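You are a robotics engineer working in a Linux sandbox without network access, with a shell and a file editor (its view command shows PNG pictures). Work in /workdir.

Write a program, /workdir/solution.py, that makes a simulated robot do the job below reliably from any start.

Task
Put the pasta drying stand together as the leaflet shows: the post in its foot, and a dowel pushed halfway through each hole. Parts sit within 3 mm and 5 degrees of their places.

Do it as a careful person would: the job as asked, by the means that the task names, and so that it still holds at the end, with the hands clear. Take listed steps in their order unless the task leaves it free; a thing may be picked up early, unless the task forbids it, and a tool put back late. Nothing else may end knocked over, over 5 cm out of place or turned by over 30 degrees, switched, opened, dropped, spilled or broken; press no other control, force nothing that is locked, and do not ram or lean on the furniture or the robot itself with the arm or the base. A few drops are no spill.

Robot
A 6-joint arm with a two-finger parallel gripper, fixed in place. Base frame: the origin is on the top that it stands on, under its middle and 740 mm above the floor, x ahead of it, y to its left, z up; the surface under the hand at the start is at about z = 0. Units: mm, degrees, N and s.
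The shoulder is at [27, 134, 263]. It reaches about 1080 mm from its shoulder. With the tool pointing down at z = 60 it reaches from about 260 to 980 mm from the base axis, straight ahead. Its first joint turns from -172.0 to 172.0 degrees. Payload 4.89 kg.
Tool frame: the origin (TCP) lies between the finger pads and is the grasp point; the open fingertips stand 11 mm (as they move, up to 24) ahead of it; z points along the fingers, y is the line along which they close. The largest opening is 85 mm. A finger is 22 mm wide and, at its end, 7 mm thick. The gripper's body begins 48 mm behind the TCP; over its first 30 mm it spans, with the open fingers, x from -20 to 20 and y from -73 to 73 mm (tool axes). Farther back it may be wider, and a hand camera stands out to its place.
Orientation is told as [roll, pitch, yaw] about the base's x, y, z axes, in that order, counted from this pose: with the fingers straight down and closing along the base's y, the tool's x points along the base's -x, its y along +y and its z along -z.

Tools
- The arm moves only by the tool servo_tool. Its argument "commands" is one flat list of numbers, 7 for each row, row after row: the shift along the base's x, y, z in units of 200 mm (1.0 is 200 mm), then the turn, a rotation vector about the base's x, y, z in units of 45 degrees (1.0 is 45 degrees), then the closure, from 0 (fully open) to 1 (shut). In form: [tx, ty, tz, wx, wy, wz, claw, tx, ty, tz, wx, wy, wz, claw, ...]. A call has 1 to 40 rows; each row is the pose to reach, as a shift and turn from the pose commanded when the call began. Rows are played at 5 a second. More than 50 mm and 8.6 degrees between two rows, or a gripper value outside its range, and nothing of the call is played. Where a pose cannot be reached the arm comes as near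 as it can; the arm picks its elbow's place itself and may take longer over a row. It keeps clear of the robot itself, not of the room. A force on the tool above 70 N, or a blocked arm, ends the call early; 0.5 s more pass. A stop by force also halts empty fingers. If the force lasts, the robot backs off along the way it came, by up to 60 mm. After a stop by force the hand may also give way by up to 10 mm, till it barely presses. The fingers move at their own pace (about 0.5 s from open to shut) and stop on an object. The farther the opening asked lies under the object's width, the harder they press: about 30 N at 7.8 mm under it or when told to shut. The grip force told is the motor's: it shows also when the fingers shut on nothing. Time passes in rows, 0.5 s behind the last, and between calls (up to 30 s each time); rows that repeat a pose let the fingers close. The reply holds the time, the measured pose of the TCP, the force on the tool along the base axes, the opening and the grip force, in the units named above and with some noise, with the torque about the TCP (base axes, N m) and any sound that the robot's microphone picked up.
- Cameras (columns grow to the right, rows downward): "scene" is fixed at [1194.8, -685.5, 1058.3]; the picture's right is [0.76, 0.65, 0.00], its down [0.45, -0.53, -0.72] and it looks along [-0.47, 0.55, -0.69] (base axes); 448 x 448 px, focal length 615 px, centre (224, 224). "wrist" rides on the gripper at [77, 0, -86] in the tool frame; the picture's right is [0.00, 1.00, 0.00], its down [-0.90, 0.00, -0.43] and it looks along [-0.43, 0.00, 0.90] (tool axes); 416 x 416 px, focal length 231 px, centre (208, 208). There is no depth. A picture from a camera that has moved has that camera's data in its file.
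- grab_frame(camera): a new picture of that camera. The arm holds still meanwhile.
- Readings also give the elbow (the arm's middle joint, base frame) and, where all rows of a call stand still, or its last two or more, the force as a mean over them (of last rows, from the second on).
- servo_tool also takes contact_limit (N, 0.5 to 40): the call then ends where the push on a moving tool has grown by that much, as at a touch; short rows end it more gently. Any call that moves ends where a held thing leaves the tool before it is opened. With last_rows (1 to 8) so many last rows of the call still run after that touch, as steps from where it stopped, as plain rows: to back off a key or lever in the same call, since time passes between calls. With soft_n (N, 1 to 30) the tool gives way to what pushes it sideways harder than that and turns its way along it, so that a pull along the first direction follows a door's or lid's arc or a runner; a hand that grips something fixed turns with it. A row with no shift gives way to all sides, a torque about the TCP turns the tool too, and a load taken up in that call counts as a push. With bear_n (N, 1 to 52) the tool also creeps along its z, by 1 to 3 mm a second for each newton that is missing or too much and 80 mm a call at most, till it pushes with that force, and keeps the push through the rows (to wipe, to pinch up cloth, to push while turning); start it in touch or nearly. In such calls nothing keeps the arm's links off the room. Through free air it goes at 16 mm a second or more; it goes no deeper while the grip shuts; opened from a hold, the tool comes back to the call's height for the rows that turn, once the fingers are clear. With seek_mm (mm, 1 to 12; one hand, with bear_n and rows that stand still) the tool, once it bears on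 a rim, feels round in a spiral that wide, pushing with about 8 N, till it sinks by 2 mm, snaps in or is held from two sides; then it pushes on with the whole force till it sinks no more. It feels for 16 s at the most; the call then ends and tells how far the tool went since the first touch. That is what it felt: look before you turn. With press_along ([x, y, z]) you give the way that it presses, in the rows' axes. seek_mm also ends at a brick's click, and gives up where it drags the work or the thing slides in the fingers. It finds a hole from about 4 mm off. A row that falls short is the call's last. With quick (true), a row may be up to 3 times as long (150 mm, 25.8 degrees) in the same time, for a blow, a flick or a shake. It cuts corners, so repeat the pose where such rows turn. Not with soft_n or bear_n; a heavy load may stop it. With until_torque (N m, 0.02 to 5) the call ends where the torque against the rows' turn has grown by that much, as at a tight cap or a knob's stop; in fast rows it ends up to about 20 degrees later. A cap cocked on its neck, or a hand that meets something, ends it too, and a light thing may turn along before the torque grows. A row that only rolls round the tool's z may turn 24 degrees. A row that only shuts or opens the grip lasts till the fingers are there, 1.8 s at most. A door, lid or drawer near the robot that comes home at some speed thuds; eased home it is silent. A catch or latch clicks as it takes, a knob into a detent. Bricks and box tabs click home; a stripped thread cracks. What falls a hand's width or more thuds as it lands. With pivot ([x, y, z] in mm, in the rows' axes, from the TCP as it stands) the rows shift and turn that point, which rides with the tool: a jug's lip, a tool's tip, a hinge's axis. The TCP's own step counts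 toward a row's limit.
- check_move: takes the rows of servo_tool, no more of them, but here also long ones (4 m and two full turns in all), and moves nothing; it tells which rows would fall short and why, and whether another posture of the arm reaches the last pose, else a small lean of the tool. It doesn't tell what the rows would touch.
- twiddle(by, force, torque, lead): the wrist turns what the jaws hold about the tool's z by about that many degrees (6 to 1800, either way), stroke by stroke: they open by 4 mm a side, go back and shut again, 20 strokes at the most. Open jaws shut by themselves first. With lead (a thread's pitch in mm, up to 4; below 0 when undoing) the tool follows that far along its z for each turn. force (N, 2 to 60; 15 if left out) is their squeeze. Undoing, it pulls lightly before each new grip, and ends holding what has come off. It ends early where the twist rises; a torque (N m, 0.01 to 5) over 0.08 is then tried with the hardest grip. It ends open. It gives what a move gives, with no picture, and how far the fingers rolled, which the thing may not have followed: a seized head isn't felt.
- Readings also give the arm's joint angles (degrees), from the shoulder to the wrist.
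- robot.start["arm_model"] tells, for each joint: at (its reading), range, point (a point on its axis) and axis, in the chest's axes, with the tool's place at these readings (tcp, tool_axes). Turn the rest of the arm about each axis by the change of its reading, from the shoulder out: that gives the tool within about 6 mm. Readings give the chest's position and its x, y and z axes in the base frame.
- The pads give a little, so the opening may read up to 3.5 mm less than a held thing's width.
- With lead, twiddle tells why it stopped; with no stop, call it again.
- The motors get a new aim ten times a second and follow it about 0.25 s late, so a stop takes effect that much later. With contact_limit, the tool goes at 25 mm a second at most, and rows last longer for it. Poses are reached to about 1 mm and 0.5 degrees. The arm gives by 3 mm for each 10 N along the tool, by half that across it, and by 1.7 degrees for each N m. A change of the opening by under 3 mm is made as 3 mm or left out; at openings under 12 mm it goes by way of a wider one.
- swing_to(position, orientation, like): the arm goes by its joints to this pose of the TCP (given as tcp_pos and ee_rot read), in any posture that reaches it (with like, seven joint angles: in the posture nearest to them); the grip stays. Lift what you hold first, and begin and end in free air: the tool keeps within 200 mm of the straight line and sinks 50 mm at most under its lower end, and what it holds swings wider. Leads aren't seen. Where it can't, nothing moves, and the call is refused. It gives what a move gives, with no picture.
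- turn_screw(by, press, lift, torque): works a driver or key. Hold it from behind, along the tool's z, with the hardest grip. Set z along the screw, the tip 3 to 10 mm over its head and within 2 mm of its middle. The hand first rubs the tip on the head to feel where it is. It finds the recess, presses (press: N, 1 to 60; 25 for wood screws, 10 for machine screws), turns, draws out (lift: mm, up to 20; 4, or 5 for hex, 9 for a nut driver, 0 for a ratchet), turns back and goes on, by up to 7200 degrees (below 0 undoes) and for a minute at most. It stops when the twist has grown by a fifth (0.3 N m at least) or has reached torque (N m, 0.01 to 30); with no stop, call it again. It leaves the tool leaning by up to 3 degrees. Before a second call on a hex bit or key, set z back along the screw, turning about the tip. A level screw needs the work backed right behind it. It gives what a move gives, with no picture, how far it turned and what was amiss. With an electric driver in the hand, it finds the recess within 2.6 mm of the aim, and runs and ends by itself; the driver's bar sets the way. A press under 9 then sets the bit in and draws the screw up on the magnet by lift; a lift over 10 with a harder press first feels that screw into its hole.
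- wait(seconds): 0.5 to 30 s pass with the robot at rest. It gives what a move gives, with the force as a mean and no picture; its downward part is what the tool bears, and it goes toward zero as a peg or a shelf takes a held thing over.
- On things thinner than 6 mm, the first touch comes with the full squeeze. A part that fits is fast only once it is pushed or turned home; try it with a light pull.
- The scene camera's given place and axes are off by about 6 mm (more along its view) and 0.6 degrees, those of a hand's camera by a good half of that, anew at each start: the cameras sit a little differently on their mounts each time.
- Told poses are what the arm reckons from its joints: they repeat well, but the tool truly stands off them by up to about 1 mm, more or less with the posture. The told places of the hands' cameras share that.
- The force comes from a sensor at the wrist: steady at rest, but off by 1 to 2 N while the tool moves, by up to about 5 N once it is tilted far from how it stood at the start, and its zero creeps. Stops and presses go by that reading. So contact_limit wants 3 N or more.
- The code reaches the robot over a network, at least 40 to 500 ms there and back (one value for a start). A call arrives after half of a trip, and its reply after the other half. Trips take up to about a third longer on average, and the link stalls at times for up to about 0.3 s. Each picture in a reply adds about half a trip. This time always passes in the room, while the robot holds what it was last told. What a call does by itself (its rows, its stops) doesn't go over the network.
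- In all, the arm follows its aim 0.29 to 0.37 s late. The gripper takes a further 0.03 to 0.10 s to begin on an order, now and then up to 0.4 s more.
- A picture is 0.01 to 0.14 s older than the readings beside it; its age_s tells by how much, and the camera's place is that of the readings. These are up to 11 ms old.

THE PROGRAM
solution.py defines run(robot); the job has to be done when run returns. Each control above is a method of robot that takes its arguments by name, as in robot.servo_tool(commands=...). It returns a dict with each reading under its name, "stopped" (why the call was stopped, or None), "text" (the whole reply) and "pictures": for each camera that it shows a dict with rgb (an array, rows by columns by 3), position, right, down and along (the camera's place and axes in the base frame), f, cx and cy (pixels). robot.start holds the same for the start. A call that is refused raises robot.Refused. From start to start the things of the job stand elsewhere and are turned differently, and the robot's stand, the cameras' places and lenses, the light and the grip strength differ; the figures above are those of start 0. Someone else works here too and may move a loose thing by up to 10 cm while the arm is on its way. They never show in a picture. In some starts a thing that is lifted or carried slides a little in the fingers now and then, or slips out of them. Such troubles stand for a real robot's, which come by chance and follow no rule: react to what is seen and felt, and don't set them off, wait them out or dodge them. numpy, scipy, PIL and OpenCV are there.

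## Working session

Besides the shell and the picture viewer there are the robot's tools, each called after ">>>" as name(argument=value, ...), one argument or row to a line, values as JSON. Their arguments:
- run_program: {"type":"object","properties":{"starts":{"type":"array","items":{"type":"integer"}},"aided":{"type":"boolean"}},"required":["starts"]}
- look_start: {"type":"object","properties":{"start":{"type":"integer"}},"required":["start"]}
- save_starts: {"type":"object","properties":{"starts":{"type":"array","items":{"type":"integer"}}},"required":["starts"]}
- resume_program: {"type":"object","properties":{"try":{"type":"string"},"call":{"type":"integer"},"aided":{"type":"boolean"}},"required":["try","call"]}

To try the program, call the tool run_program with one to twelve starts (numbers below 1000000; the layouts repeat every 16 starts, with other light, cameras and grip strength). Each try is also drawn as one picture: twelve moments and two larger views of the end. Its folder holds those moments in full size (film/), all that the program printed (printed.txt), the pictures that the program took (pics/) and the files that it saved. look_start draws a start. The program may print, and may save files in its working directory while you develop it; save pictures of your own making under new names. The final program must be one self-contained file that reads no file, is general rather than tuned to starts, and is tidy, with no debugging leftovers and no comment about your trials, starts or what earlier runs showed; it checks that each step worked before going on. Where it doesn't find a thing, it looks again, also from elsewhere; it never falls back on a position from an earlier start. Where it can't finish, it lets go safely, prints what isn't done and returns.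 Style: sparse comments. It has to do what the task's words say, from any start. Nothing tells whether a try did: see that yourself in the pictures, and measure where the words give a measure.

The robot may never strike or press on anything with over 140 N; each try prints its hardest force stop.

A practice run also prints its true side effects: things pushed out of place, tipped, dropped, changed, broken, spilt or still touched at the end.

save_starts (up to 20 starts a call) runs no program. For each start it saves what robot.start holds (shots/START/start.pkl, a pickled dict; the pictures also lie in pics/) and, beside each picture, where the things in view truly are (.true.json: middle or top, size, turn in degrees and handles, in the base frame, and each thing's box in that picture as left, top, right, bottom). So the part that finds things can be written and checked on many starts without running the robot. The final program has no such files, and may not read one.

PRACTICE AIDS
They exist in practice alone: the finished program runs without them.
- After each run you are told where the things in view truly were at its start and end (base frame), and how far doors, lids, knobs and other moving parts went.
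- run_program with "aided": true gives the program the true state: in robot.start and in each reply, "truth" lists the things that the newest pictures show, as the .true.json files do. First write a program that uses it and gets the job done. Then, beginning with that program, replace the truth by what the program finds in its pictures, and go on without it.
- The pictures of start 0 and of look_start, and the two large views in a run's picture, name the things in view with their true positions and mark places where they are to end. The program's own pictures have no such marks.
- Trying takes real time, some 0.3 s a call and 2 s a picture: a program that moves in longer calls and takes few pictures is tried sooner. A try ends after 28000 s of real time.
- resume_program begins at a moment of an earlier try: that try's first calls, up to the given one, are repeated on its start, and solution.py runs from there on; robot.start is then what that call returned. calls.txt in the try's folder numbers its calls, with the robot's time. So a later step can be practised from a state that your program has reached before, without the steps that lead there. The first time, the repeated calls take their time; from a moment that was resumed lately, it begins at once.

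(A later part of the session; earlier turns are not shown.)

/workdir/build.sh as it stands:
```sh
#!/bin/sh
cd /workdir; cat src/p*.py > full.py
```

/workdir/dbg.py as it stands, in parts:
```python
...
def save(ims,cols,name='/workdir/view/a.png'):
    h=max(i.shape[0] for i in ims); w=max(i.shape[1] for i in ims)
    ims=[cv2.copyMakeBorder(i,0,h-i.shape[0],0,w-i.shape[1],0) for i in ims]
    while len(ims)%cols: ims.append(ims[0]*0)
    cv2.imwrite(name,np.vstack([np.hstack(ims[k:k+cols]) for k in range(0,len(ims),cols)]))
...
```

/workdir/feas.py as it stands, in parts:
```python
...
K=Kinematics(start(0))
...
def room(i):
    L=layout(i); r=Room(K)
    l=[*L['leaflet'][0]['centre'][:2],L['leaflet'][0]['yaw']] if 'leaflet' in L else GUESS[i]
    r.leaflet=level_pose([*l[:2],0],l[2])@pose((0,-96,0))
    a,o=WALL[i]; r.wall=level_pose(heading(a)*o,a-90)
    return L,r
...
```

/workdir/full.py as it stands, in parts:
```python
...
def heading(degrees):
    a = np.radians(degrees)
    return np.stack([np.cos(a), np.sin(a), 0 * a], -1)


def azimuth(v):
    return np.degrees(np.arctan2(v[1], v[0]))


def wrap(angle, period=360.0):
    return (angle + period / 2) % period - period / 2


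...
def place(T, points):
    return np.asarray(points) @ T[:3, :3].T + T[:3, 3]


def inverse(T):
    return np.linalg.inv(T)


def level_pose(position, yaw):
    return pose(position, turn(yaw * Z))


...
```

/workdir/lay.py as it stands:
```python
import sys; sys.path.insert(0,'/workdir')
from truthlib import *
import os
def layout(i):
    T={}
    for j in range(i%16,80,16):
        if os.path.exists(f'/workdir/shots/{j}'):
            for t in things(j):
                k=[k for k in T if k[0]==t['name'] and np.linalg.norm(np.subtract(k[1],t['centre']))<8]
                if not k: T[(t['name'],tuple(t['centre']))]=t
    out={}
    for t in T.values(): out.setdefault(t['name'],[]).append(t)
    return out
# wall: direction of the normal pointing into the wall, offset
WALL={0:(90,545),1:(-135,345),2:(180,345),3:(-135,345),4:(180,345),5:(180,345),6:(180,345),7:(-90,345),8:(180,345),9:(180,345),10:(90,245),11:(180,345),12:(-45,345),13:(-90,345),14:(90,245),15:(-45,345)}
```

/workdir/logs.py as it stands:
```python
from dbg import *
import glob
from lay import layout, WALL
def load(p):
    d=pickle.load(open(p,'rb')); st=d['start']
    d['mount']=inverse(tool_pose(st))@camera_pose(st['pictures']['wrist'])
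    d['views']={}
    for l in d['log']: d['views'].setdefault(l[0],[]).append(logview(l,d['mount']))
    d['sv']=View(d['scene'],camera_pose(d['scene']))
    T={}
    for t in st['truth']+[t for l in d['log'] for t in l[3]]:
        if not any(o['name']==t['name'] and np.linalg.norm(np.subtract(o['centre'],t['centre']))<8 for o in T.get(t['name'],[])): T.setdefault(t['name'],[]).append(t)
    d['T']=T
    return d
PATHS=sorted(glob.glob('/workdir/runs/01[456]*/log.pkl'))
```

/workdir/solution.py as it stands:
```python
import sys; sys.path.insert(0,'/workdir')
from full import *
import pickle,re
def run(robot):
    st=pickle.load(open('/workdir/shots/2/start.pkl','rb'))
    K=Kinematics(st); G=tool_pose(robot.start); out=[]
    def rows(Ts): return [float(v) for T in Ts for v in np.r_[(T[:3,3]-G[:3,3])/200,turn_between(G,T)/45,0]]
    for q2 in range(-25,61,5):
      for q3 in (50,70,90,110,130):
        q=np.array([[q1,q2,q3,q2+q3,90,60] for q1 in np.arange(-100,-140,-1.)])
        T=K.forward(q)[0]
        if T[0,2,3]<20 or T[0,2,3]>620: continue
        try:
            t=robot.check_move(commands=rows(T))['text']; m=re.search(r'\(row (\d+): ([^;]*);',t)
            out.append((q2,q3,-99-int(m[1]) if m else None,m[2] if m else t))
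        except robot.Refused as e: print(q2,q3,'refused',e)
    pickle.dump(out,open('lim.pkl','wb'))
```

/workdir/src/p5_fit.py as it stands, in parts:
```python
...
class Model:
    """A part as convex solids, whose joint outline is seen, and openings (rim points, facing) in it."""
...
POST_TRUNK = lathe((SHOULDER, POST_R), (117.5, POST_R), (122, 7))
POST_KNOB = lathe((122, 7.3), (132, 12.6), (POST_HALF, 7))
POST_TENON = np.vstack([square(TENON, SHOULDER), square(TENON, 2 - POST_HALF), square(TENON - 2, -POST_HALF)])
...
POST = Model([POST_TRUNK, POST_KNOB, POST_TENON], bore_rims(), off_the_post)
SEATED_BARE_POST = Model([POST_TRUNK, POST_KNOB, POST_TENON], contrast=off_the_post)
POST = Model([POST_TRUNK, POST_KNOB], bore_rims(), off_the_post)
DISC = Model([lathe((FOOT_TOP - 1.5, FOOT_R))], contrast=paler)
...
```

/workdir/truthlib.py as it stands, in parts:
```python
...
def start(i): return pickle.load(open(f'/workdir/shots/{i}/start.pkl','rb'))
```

View /workdir/view/a.png

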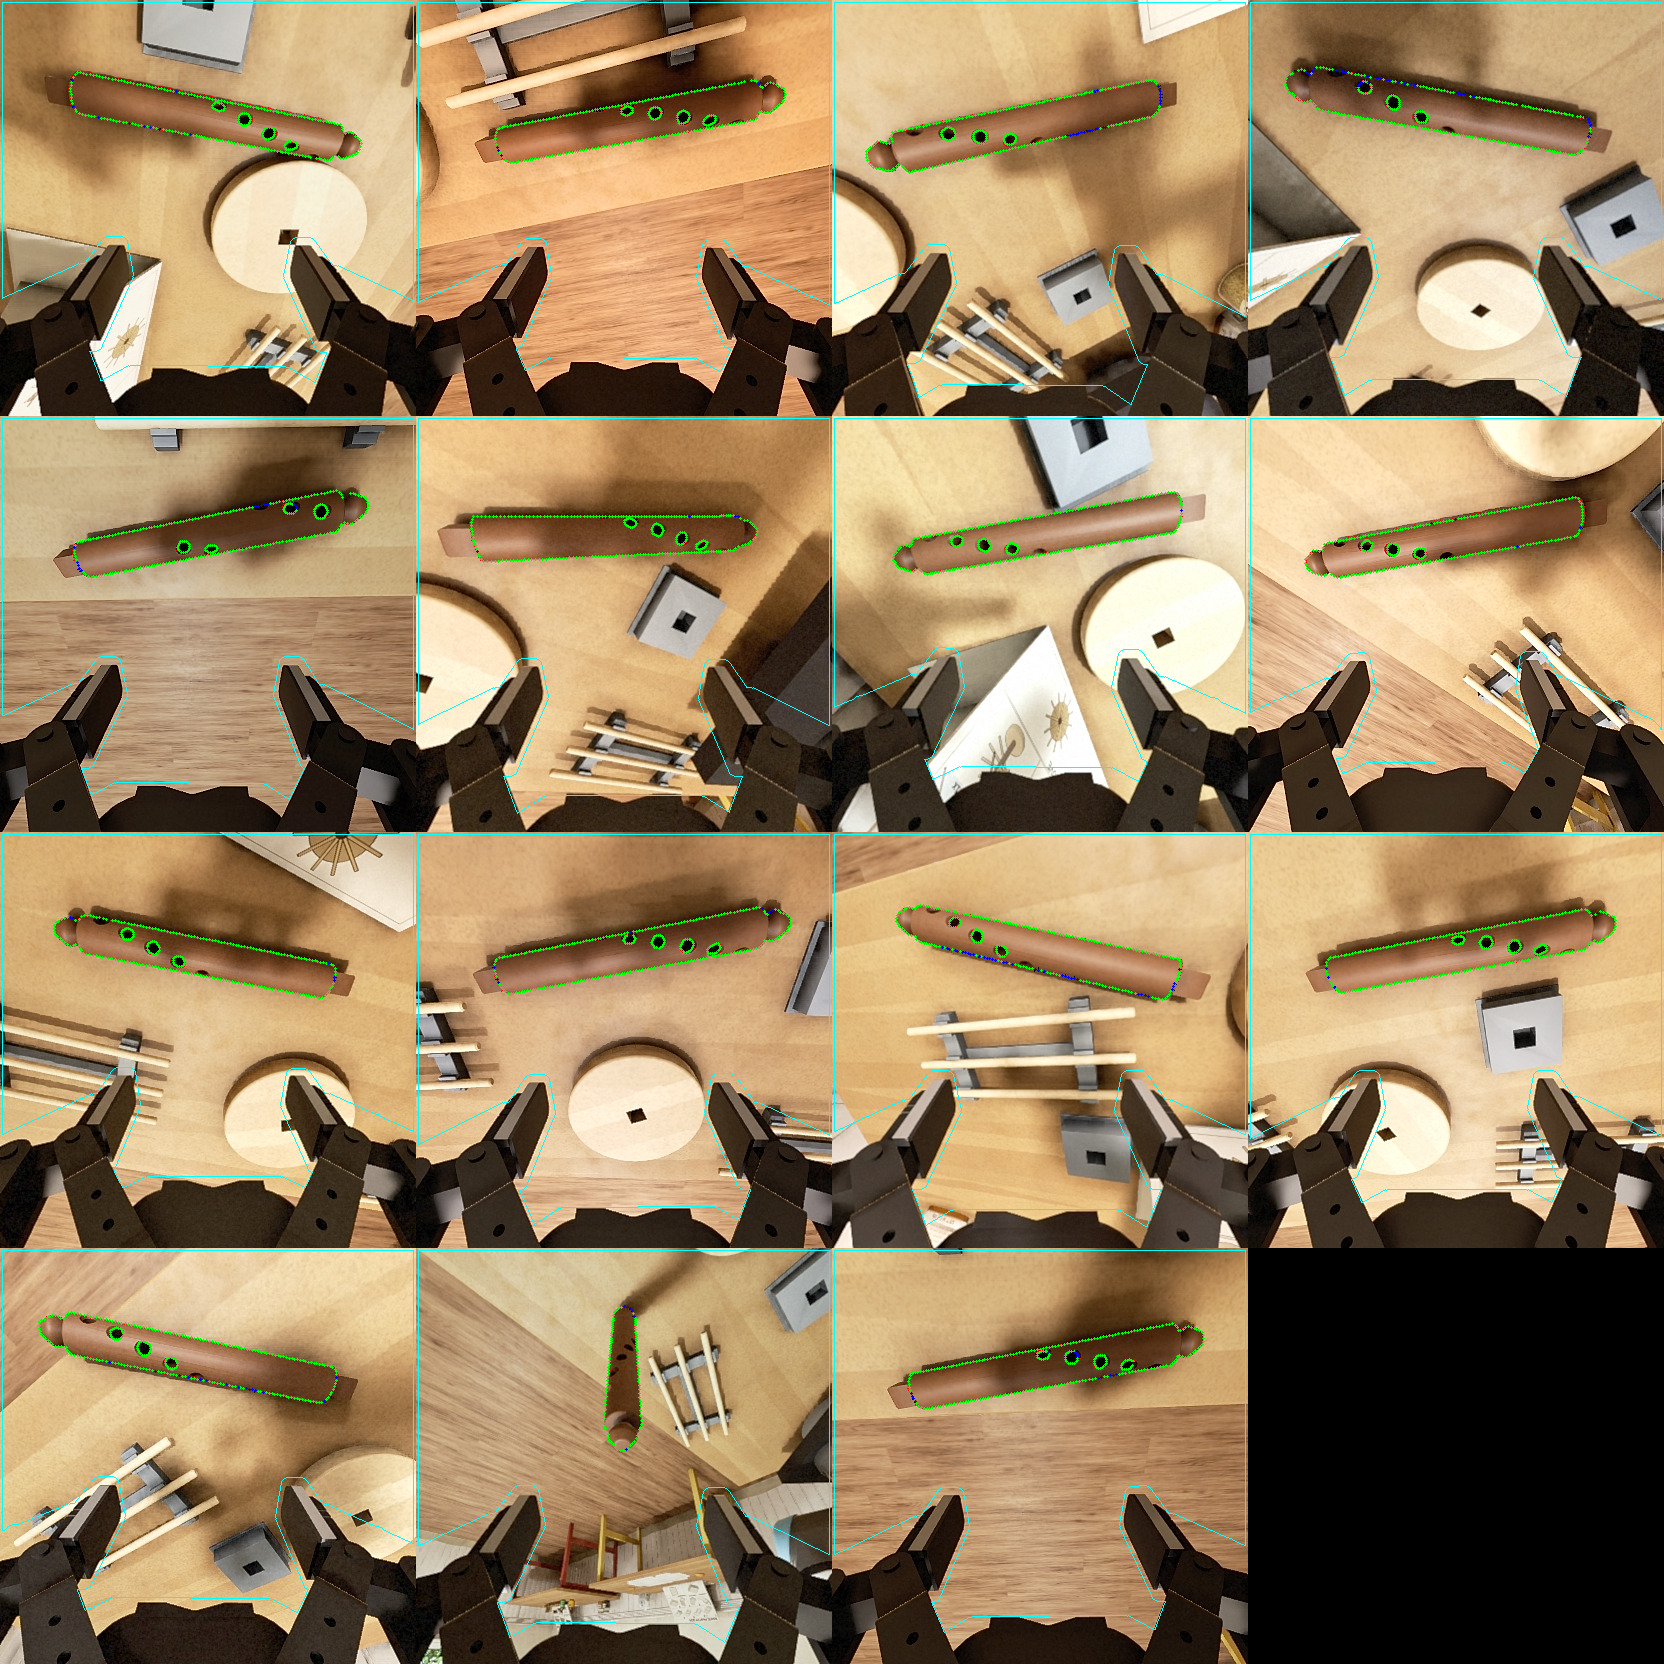

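```bash
cd /workdir; python3 - <<'E'
s=open('src/p5_fit.py').read()
s=s.replace('''SEATED_BARE_POST = Model([POST_TRUNK, POST_KNOB, POST_TENON], contrast=off_the_post)
POST = ''','SEATED_POST = ')
open('src/p5_fit.py','w').write(s)
E
grep -n "POST = " src/p5_fit.py; ./build.sh; python3 - <<'E'
from feas import *
for i in range(16):
    L,r=room(i); 
    for j in (i,i+16):
        st=start(j); q=np.delete(st['joint angles'],2); W=inverse(r.wall); out=heading(q[0])
        A=inverse(level_pose(K.base*(1,1,0),q[0]))
        D=place(A,[d['centre'] for d in L['dowel']])
        corner=np.linalg.norm((place(r.leaflet,[(-210,156,265),(210,156,265)])-K.base)[:,:2],axis=1).min()
        if j==i: print(i,'q1',q[0],'tcp',place(A,st['tcp_pos']),'wall ang',wrap(q[0]-azimuth(r.wall[:3,1])).round(),'base-wall',-place(W,K.base)[1].round(),'foot',place(A,L['round foot'][0]['centre'])[:2],'post',place(A,L['drilled post'][0]['centre'])[:2],'leaf',place(A,r.leaflet[:3,3])[:2],'dow',D[:3].mean(0)[:2],D[3:].mean(0)[:2],'corner',corner.round(),st['ee_rot'])
        else: print('     ',q[0],place(A,st['tcp_pos']))
E
```

```text
84:BARE_POST = Model([POST_TRUNK, POST_KNOB, POST_TENON], contrast=off_the_post)
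85:POST = Model([POST_TRUNK, POST_KNOB, POST_TENON], bore_rims(), off_the_post)
86:SEATED_POST = Model([POST_TRUNK, POST_KNOB], bore_rims(), off_the_post)
0 q1 13.9 tcp [398. 134. 272.] wall ang -76.0 base-wall 545.0 foot [559.  65.] post [ 558. -194.] leaf [230. 191.] dow [282.  27.] [ 776. -153.] corner 405.0 [0.0, 0.0, 0.0]
      -2.2 [513. 134. 305.]
1 q1 -15.6 tcp [484. 134. 261.] wall ang 119.0 base-wall 387.0 foot [ 426. -287.] post [ 512. -103.] leaf [ 454. -463.] dow [ 738. -337.] [335.  18.] corner 546.0 [0.0, 0.0, 0.0]
      -17.8 [370. 134. 283.]
2 q1 -108.4 tcp [489. 134. 292.] wall ang 72.0 base-wall 405.0 foot [528. 231.] post [444. -24.] leaf [824. 131.] dow [749. 414.] [261. 218.] corner 649.0 [0.0, 0.0, 0.0]
      -83.1 [565. 134. 259.]
3 q1 -93.2 tcp [479. 134. 282.] wall ang 42.0 base-wall 387.0 foot [553. 512.] post [ 10. 381.] leaf [619. 410.] dow [335. 626.] [117. 272.] corner 627.0 [-0.1, 0.0, 0.0]
      -30.0 [494. 134. 282.]
4 q1 -105.7 tcp [578. 135. 309.] wall ang 74.0 base-wall 405.0 foot [514. 212.] post [441.  81.] leaf [829. 141.] dow [778. 334.] [202. 223.] corner 658.0 [0.0, 0.0, 0.0]
      -119.8 [783. 133. 225.]
5 q1 -83.4 tcp [545. 135. 275.] wall ang 97.0 base-wall 405.0 foot [581.  70.] post [308. 148.] leaf [ 785. -187.] dow [844.   3.] [317.  46.] corner 574.0 [0.1, 0.0, 0.2]
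      -83.7 [606. 134. 308.]
6 q1 -111.2 tcp [520. 134. 353.] wall ang 69.0 base-wall 405.0 foot [469. 357.] post [581. 131.] leaf [865. 111.] dow [731. 448.] [249. 185.] corner 742.0 [0.0, 0.0, 0.0]
      -104.2 [438. 135. 322.]
7 q1 -4.0 tcp [414. 134. 314.] wall ang 86.0 base-wall 345.0 foot [493.  51.] post [ 401. -173.] leaf [768. -93.] dow [746. 255.] [265. 252.] corner 627.0 [0.0, 0.0, 0.0]
      -12.2 [376. 134. 306.]
8 q1 -29.4 tcp [639. 135. 353.] wall ang 151.0 base-wall 405.0 foot [ 224. -509.] post [ 349. -198.] leaf [ 158. -645.] dow [ 433. -718.] [ 211. -219.] corner 545.0 [0.1, -0.2, 0.0]
      -62.3 [585. 134. 338.]
9 q1 -42.9 tcp [523. 134. 333.] wall ang 137.0 base-wall 405.0 foot [ 422. -332.] post [ 199. -380.] leaf [ 460. -687.] dow [ 649. -462.] [279. -55.] corner 726.0 [-0.1, -0.1, 0.0]
      -124.2 [788. 134. 434.]
10 q1 4.5 tcp [712. 134. 156.] wall ang -86.0 base-wall 245.0 foot [ 467. -145.] post [622. -79.] leaf [308.  -5.] dow [ 233. -359.] [ 778. -329.] corner 214.0 [0.1, -0.1, 0.0]
      4.5 [712. 134. 155.]
11 q1 -107.4 tcp [573. 134. 349.] wall ang 73.0 base-wall 405.0 foot [529. 110.] post [467. 265.] leaf [872. 127.] dow [751. 236.] [209. 261.] corner 716.0 [0.0, 0.0, 0.2]
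      -27.6 [642. 134. 353.]
12 q1 98.3 tcp [614. 134. 316.] wall ang 143.0 base-wall 303.0 foot [ 457. -287.] post [ 409. -512.] leaf [ 348. -600.] dow [ 632. -529.] [351. -24.] corner 499.0 [0.0, 0.0, 0.0]
      6.4 [407. 134. 341.]
13 q1 24.3 tcp [580. 134. 283.] wall ang 114.0 base-wall 345.0 foot [528. -51.] post [ 470. -228.] leaf [ 532. -373.] dow [ 776. -243.] [319. 124.] corner 528.0 [0.0, 0.1, -0.1]
      -40.4 [454. 134. 270.]
14 q1 -3.6 tcp [693. 135. 155.] wall ang -94.0 base-wall 245.0 foot [ 491. -266.] post [ 740. -299.] leaf [353. -62.] dow [ 231. -336.] [ 778. -182.] corner 181.0 [0.0, 0.0, 0.0]
      -9.0 [426. 134. 303.]
15 q1 34.1 tcp [507. 134. 295.] wall ang 79.0 base-wall 303.0 foot [471. 237.] post [379.  13.] leaf [866. 121.] dow [725. 297.] [190. 303.] corner 663.0 [0.0, 0.0, -0.1]
      6.0 [393. 133. 295.]
```

```bash
cd /workdir; python3 - <<'E'
from logs import *
ims=[]
for i in (0,1,3,8,10,11,12,6):
    d=load(PATHS[i]); v=d['views']['leaflet'][0] if i in (10,6) else d['views']['survey'][0]
    ims.append((255*(v.rgb[...,::-1]/255)**.8).astype(np.uint8))
save(ims,4)
E
```

```text
(no output)
```

View /workdir/view/a.png

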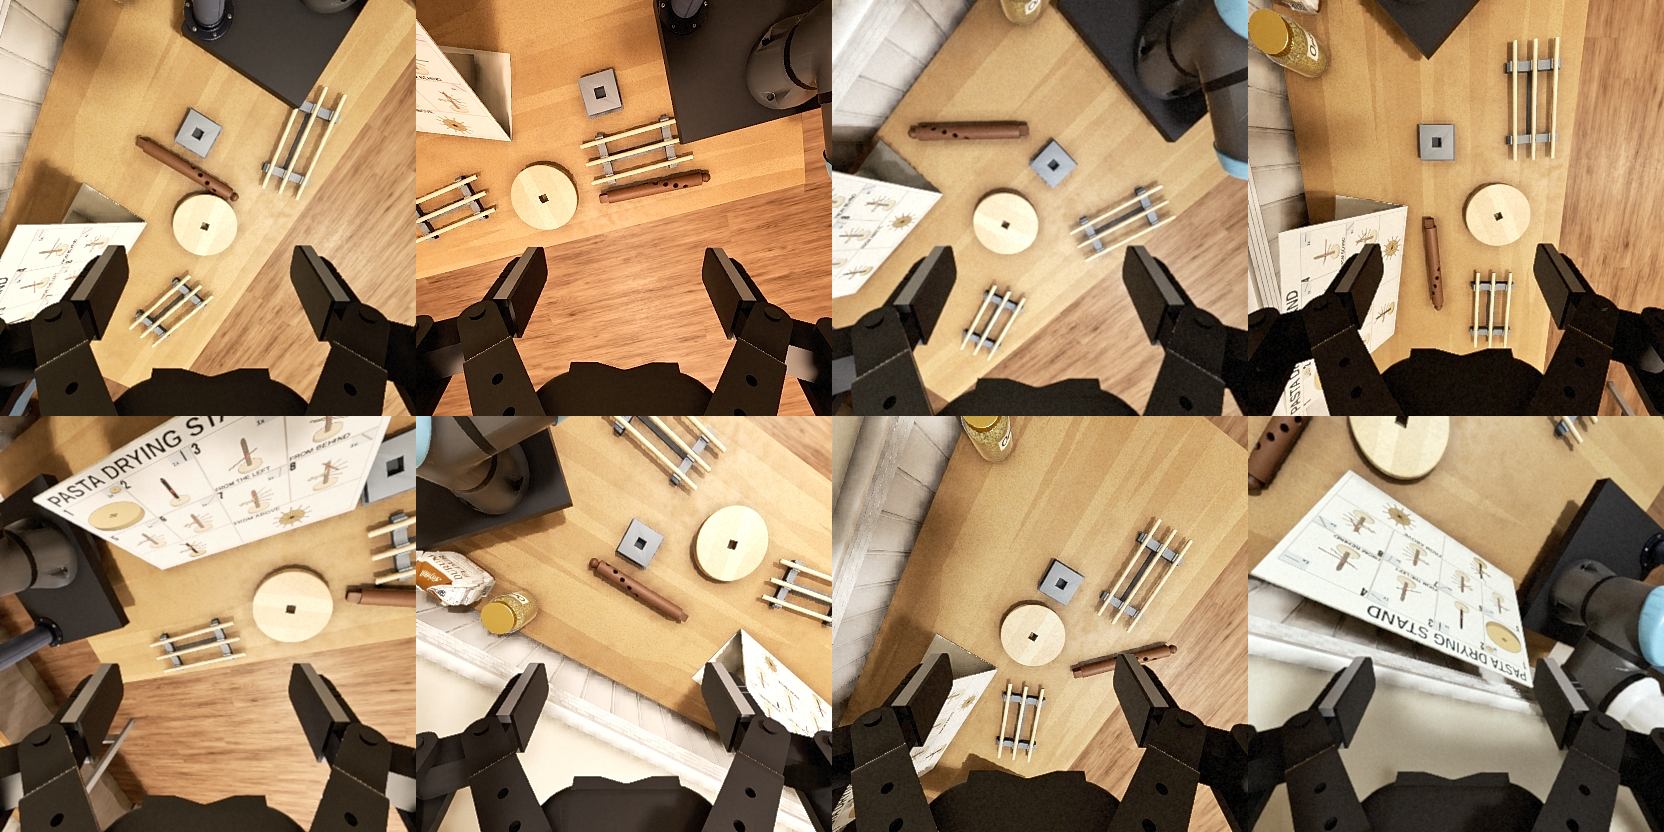

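```bash
cd /workdir; python3 - <<'E'
from logs import *
for i in (6,10):
    d=pickle.load(open(PATHS[i],'rb'))
    for tag,q,tr in [('start',d['start']['joint angles'],d['start']['truth'])]+[(l[0],l[1]['joint angles'],l[3]) for l in d['log']]:
        for t in tr:
            if t['name']=='leaflet':
                L=level_pose([*t['centre'][:2],0],t['yaw']); c=place(L,[-210,60,265])-[60,0,0]
                print(d['layout'],tag,q[:2],t['centre'],t['yaw'],t['tilt'],c,np.hypot(*c[:2]).round())
E
```

```text
10 start [4.5, 39.6] [372.0, 115.0, 133.0] -3.0 0 [105.43 185.91 265.  ] 214.0
10 survey [-0.3, -18.9] [391.0, 118.0, 133.0] -5.0 0 [127.03 196.07 265.  ] 234.0
10 leaflet [-0.7, -5.6] [391.0, 118.0, 133.0] -5.0 0 [127.03 196.07 265.  ] 234.0
10 cal [-42.1, 7.0] [392.0, 118.0, 133.0] -5.0 0 [128.03 196.07 265.  ] 234.0
10 cal [-22.7, 11.7] [392.0, 118.0, 133.0] -5.0 0 [128.03 196.07 265.  ] 234.0
10 cal [-30.6, 41.2] [392.0, 118.0, 133.0] -5.0 0 [128.03 196.07 265.  ] 234.0
10 cal [-19.4, 27.6] [392.0, 118.0, 133.0] -5.0 0 [128.03 196.07 265.  ] 234.0
10 cal [-31.9, 5.9] [392.0, 118.0, 133.0] -5.0 0 [128.03 196.07 265.  ] 234.0
10 cal [-14.5, 10.2] [392.0, 118.0, 133.0] -5.0 0 [128.03 196.07 265.  ] 234.0
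10 post [-14.0, 22.3] [392.0, 118.0, 133.0] -5.0 0 [128.03 196.07 265.  ] 234.0
10 post [-12.5, 19.1] [392.0, 118.0, 133.0] -5.0 0 [128.03 196.07 265.  ] 234.0
10 rest [-52.8, 0.1] [392.0, 118.0, 133.0] -5.0 0 [128.03 196.07 265.  ] 234.0
14 start [-23.8, 10.0] [418.0, 11.0, 133.0] -6.0 0 [155.42  92.62 265.  ] 181.0
14 leaflet [-34.2, 3.3] [476.0, -35.0, 133.0] -2.0 0 [208.22  32.29 265.  ] 211.0
14 cal [-61.1, 15.7] [476.0, -35.0, 133.0] -2.0 0 [208.22  32.29 265.  ] 211.0
14 cal [-44.0, 19.7] [476.0, -35.0, 133.0] -2.0 0 [208.22  32.29 265.  ] 211.0
14 cal [-50.1, 31.4] [476.0, -35.0, 133.0] -2.0 0 [208.22  32.29 265.  ] 211.0
14 cal [-41.3, 35.1] [476.0, -35.0, 133.0] -2.0 0 [208.22  32.29 265.  ] 211.0
14 cal [-52.0, 14.5] [476.0, -35.0, 133.0] -2.0 0 [208.22  32.29 265.  ] 211.0
14 cal [-39.0, 15.0] [476.0, -35.0, 133.0] -2.0 0 [208.22  32.29 265.  ] 211.0
14 post [-34.5, 37.9] [476.0, -35.0, 133.0] -2.0 0 [208.22  32.29 265.  ] 211.0
14 post [-24.1, 41.8] [476.0, -35.0, 133.0] -2.0 0 [208.22  32.29 265.  ] 211.0
14 rest [-63.8, 5.9] [476.0, -35.0, 133.0] -2.0 0 [208.22  32.29 265.  ] 211.0
14 rest [-22.8, 29.5] [476.0, -35.0, 133.0] -2.0 0 [208.22  32.29 265.  ] 211.0
```

```bash
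cd /workdir; cat runs/010_start1/solution.py; echo ------; cut -c1-220 runs/010_start1/out.txt | head -90; sed -n 1,200p lib0.py | head -80
```

```text
import sys; sys.path.insert(0,'/workdir')
from lib0 import *
np.set_printoptions(precision=2,suppress=True,linewidth=200)
def Rz(a): return Rot.from_euler('z',a,degrees=True).as_matrix()
def Ry(a): return Rot.from_euler('y',a,degrees=True).as_matrix()
def az(a): return np.array([np.cos(np.radians(a)),np.sin(np.radians(a)),0])
def run(robot):
    a=Arm(robot); log=[]; f=open('out.txt','w'); c=np.array([393,-391,127.])
    R=Rz(-111)@Ry(-25)@R0
    a.p=c+az(-111)*(-192)-12*R[:,2]; a.R=R; a.claw=1
    a.go([(a.p-25*az(-111),R)]); Y=-126
    def pose(d,th,dz=0,dl=0,yaw=0):
        B=Rz(Y+yaw)@Ry(th); R=B@Ry(-25)@R0
        return c+[0,0,dz+0.7]+B@[d-172,dl,0]-12*R[:,2],R
    def truth():
        g=robot.grab_frame(camera='wrist'); log.append(('p',a.last,g['pictures']['wrist'],g['truth'])); return {t['name']:t for t in g['truth'] if t['name']!='dowel' or t['centre'][2]>30}
    def wr():
        r=robot.wait(seconds=0.6); B=Rz(Y); M=np.array(r['mean force']); 
        T=np.array(r['ft_torque'])+np.cross(a.R[:,2]*0.135,np.array(r['ft_force'])-M)
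        return np.r_[B.T@M,B.T@T]
    for k,th,dz,dl,yaw in ((0,2,0.5,0,0),(0,0,.5,0,0),(0,4.5,.5,0,0),(0,2,.5,0,2.5),(0,2,.5,0,-2.5),(0,2,3,0,0),(5,2,.5,0,0),(5,0,.5,0,0),(5,4.5,.5,0,0),(5,2,.5,0,2.5),(5,2,.5,0,-2.5),(5,2,3,0,0)):
        t=truth(); c[:2]=t['round foot']['centre'][:2]; c[2]=127+24*k; Y=t['round foot']['yaw']-(30 if k else 0)
        print('trial',k,th,dz,dl,yaw,[(v['centre'],v['yaw'],v['tilt']) for k,v in t.items() if k in('drilled post',)],file=f)
        a.go([pose(-45,th,dz,dl,yaw)]); a.go([pose(-28,th,dz,dl,yaw)]); w0=wr(); truth(); out=[]
        for d in (-21,-10,0,9,16,22,28,36,46):
            a.go([pose(d,th,dz,dl,yaw)],step=5); w=wr()-w0
            out.append('%d:%.1f,%.1f,%.1f|%d,%d'%(d,*w[:3],1000*w[4]+w[2]*(167-d)-w[0]*11,1000*w[5]-w[1]*(167-d)))
            if w[0]<-1.7: break
        print('  ',' '.join(out),file=f,flush=True)
        a.go([pose(d-3,th,dz,dl,yaw),pose(d-6,-1.5,.5,dl,0),pose(-20,-1.5,.5,dl,0),pose(-45,-1.5,.5,dl,0)],step=5)
    pickle.dump(log,open('log.pkl','wb'))
------
trial 0 2 0.5 0 0 [([392.0, -391.0, 148.0], 54.0, 0)]
   -21:0.1,0.2,0.4|111,-47 -10:0.1,-0.1,0.1|32,-14 0:-0.6,-0.2,0.4|76,27 9:-0.5,0.2,0.0|56,-46 16:-0.7,-0.2,0.4|89,27 22:-0.8,-0.2,0.4|69,9 28:-0.6,-0.1,0.6|143,29 36:-0.7,-0.2,0.7|87,28 46:-0.8,-0.2,0.1|27,22
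trial 0 0 0.5 0 0 [([393.0, -391.0, 148.0], 54.0, 0)]
   -21:-0.7,-0.4,-0.2|-114,105 -10:-1.1,-0.3,1.0|74,72 0:-1.3,-0.1,0.5|-51,20 9:-0.8,-0.3,-0.1|-43,40 16:-1.3,-0.7,0.4|15,119 22:-2.8,-0.6,1.0|190,98
trial 0 4.5 0.5 0 0 [([392.0, -392.0, 148.0], 54.0, 0)]
   -21:0.1,-0.0,-0.0|-2,6 -10:-0.1,-0.1,-0.5|-43,0 0:-0.6,-0.2,-0.1|13,62 9:-0.8,-0.0,-0.3|-26,3 16:-2.0,0.1,-0.4|-6,-12
trial 0 2 0.5 0 2.5 [([391.0, -394.0, 148.0], 54.0, 0)]
   -21:0.2,-0.2,-0.2|-20,70 -10:-0.0,-0.1,-0.6|-52,28 0:-0.6,-0.2,-0.3|-69,53 9:-1.4,-0.3,-0.5|-122,33 16:-1.5,-0.0,-0.0|39,-14 22:-0.9,-0.4,-0.3|-17,72 28:-0.7,-0.2,-0.2|-4,27 36:-0.7,0.1,-0.5|-54,-30 46:-0.5,0.1,-0.3|-
trial 0 2 0.5 0 -2.5 [([392.0, -392.0, 148.0], 55.0, 2)]
   -21:0.5,-0.5,-0.1|17,103 -10:0.0,-0.3,-0.7|-119,41 0:-0.3,-0.5,-0.5|-49,99 9:-0.6,-0.5,-0.4|-64,81 16:-1.1,-0.7,-0.1|23,111 22:-0.6,-0.1,-0.0|47,68 28:-0.7,-0.2,-0.3|-15,56 36:-0.8,-0.3,-0.4|-87,50 46:-0.9,-0.4,-0.2|2
trial 0 2 3 0 0 [([389.0, -395.0, 148.0], 55.0, 0)]
   -21:0.0,0.1,0.3|83,-24 -10:-1.7,0.2,-0.6|106,-22
trial 5 2 0.5 0 0 [([388.0, -395.0, 148.0], 55.0, 0)]
   -21:0.1,-0.4,-0.2|-41,71 -10:0.4,-0.1,-0.7|-100,20 0:-0.1,-0.0,-0.5|-105,12 9:0.0,-0.1,-0.7|-57,25 16:0.1,-0.3,-0.3|-45,37 22:0.1,-0.2,-0.6|-98,19 28:-0.1,0.1,-0.3|-61,-27 36:-0.2,0.1,-0.1|-20,-33 46:-0.0,-0.7,-0.2|-2
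trial 5 0 0.5 0 0 [([389.0, -395.0, 148.0], 54.0, 0)]
   -21:-0.4,-0.0,-0.1|-84,1 -10:-0.5,0.2,-0.3|-118,-29 0:-0.1,0.0,-0.1|-15,-27 9:-0.4,0.3,0.3|4,-64 16:-0.3,-0.1,-0.9|-148,42 22:-0.0,0.2,-0.1|3,-33 28:-0.2,0.1,-0.2|10,-34 36:-0.3,0.1,-0.1|-39,-20 46:-0.2,0.3,-0.1|-51,-
trial 5 4.5 0.5 0 0 [([389.0, -395.0, 148.0], 55.0, 0)]
   -21:0.1,0.0,0.3|81,28 -10:0.0,0.2,0.1|105,-11 0:0.1,0.4,0.3|132,-54 9:-0.1,-0.0,-0.1|-3,14 16:-0.4,0.0,0.1|67,-28 22:-0.5,-0.2,0.3|63,-27 28:-1.5,-0.5,0.3|37,-65 36:-0.5,-0.4,-0.1|55,-18 46:-0.5,-0.4,-0.6|120,2
trial 5 2 0.5 0 2.5 [([389.0, -395.0, 148.0], 55.0, 0)]
   -21:0.2,-0.1,0.1|29,39 -10:-0.2,0.3,0.0|-10,-45 0:-0.1,0.6,0.1|68,-92 9:0.3,-0.0,0.1|90,36 16:-0.0,0.4,0.4|57,-119 22:-0.8,-0.5,0.2|32,-19 28:-0.6,-0.5,0.5|125,-71 36:-0.6,-0.5,0.8|59,-28 46:-0.7,-0.4,0.3|81,-35
trial 5 2 0.5 0 -2.5 [([388.0, -395.0, 148.0], 55.0, 0)]
   -21:-0.1,0.1,0.3|52,-10 -10:-0.6,0.4,-0.2|-44,-98 0:-0.4,0.3,-0.2|-5,-48 9:-0.1,0.5,0.3|108,-125 16:-0.0,0.3,0.2|38,-79 22:-0.3,0.4,0.1|-12,-64 28:-0.3,0.3,-0.3|-52,-46 36:-0.3,-0.1,0.0|-1,4 46:-0.4,-0.2,-0.4|2,52
trial 5 2 3 0 0 [([388.0, -395.0, 148.0], 55.0, 0)]
   -21:-0.2,0.3,-0.3|-104,-66 -10:-0.2,0.4,-0.7|-153,-83 0:-0.6,0.1,-1.4|74,-65 9:-0.9,-0.1,-1.2|-89,-49 16:-0.9,-0.2,-1.2|-76,-51 22:-0.1,-0.1,-2.2|-133,-12 28:-0.6,-0.1,-1.3|-105,-39 36:-0.8,-0.1,-1.0|-46,-59 46:-0.5,-
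import numpy as np, pickle
from scipy.spatial.transform import Rotation as Rot
R0=np.diag([-1.,1.,-1.])
CAM_P=np.array([77.,0,-86])
CAM_R=np.array([[0,1,0],[-0.9034,0,-0.4287],[-0.4287,0,0.9034]]).T
def unit(v):
    v=np.asarray(v,float); return v/np.linalg.norm(v)
def rot_of(e): return Rot.from_euler('xyz',e,degrees=True).as_matrix()@R0
def euler_of(R): return Rot.from_matrix(R@R0.T).as_euler('xyz',degrees=True)
class Arm:
    def __init__(s,robot):
        s.r=robot; s.last=robot.start
        s.p=np.array(robot.start['tcp_pos'],float); s.R=rot_of(robot.start['ee_rot']); s.claw=0.
    def rows(s,poses,claw,step=40,ang=7.5):
        out=[];p,R=s.p,s.R
        for q,Q in poses:
            q=np.array(q,float)
            w=Rot.from_matrix(Q@R.T).as_rotvec()
            n=max(1,int(np.ceil(max(np.linalg.norm(q-p)/step,np.degrees(np.linalg.norm(w))/ang))))
            for i in range(1,n+1):
                out.append((p+(q-p)*i/n,Rot.from_rotvec(w*i/n).as_matrix()@R))
            p,R=q,Q
        return out
    def go(s,poses,claw=None,step=40,ang=7.5,hold=0,**kw):
        if claw is not None: s.claw=claw
        rows=s.rows(poses,s.claw,step,ang); rows+= [rows[-1]]*hold
        for k in range(0,len(rows),40):
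            c=[]
            for q,Q in rows[k:k+40]:
                c+=list((q-s.p)/200)+list(np.degrees(Rot.from_matrix(Q@s.R.T).as_rotvec())/45)+[s.claw]
            s.last=s.r.servo_tool(commands=[float(x) for x in c],**kw)
            s.p,s.R=rows[k:k+40][-1]
            if s.last['stopped']:
                print('STOP',s.last['text']); 
                s.p=np.array(s.last['tcp_pos'],float); s.R=rot_of(s.last['ee_rot']); break
        return s.last
    def cam_pose(s,pos,target,right):
        a=unit(np.array(target,float)-pos); r=np.array(right,float); r=unit(r-a*(r@a)); d=np.cross(a,r)
        R=np.array([r,d,a]).T@CAM_R.T
        R=Rot.from_matrix(R).as_matrix()
        return np.array(pos,float)-R@CAM_P,R
```

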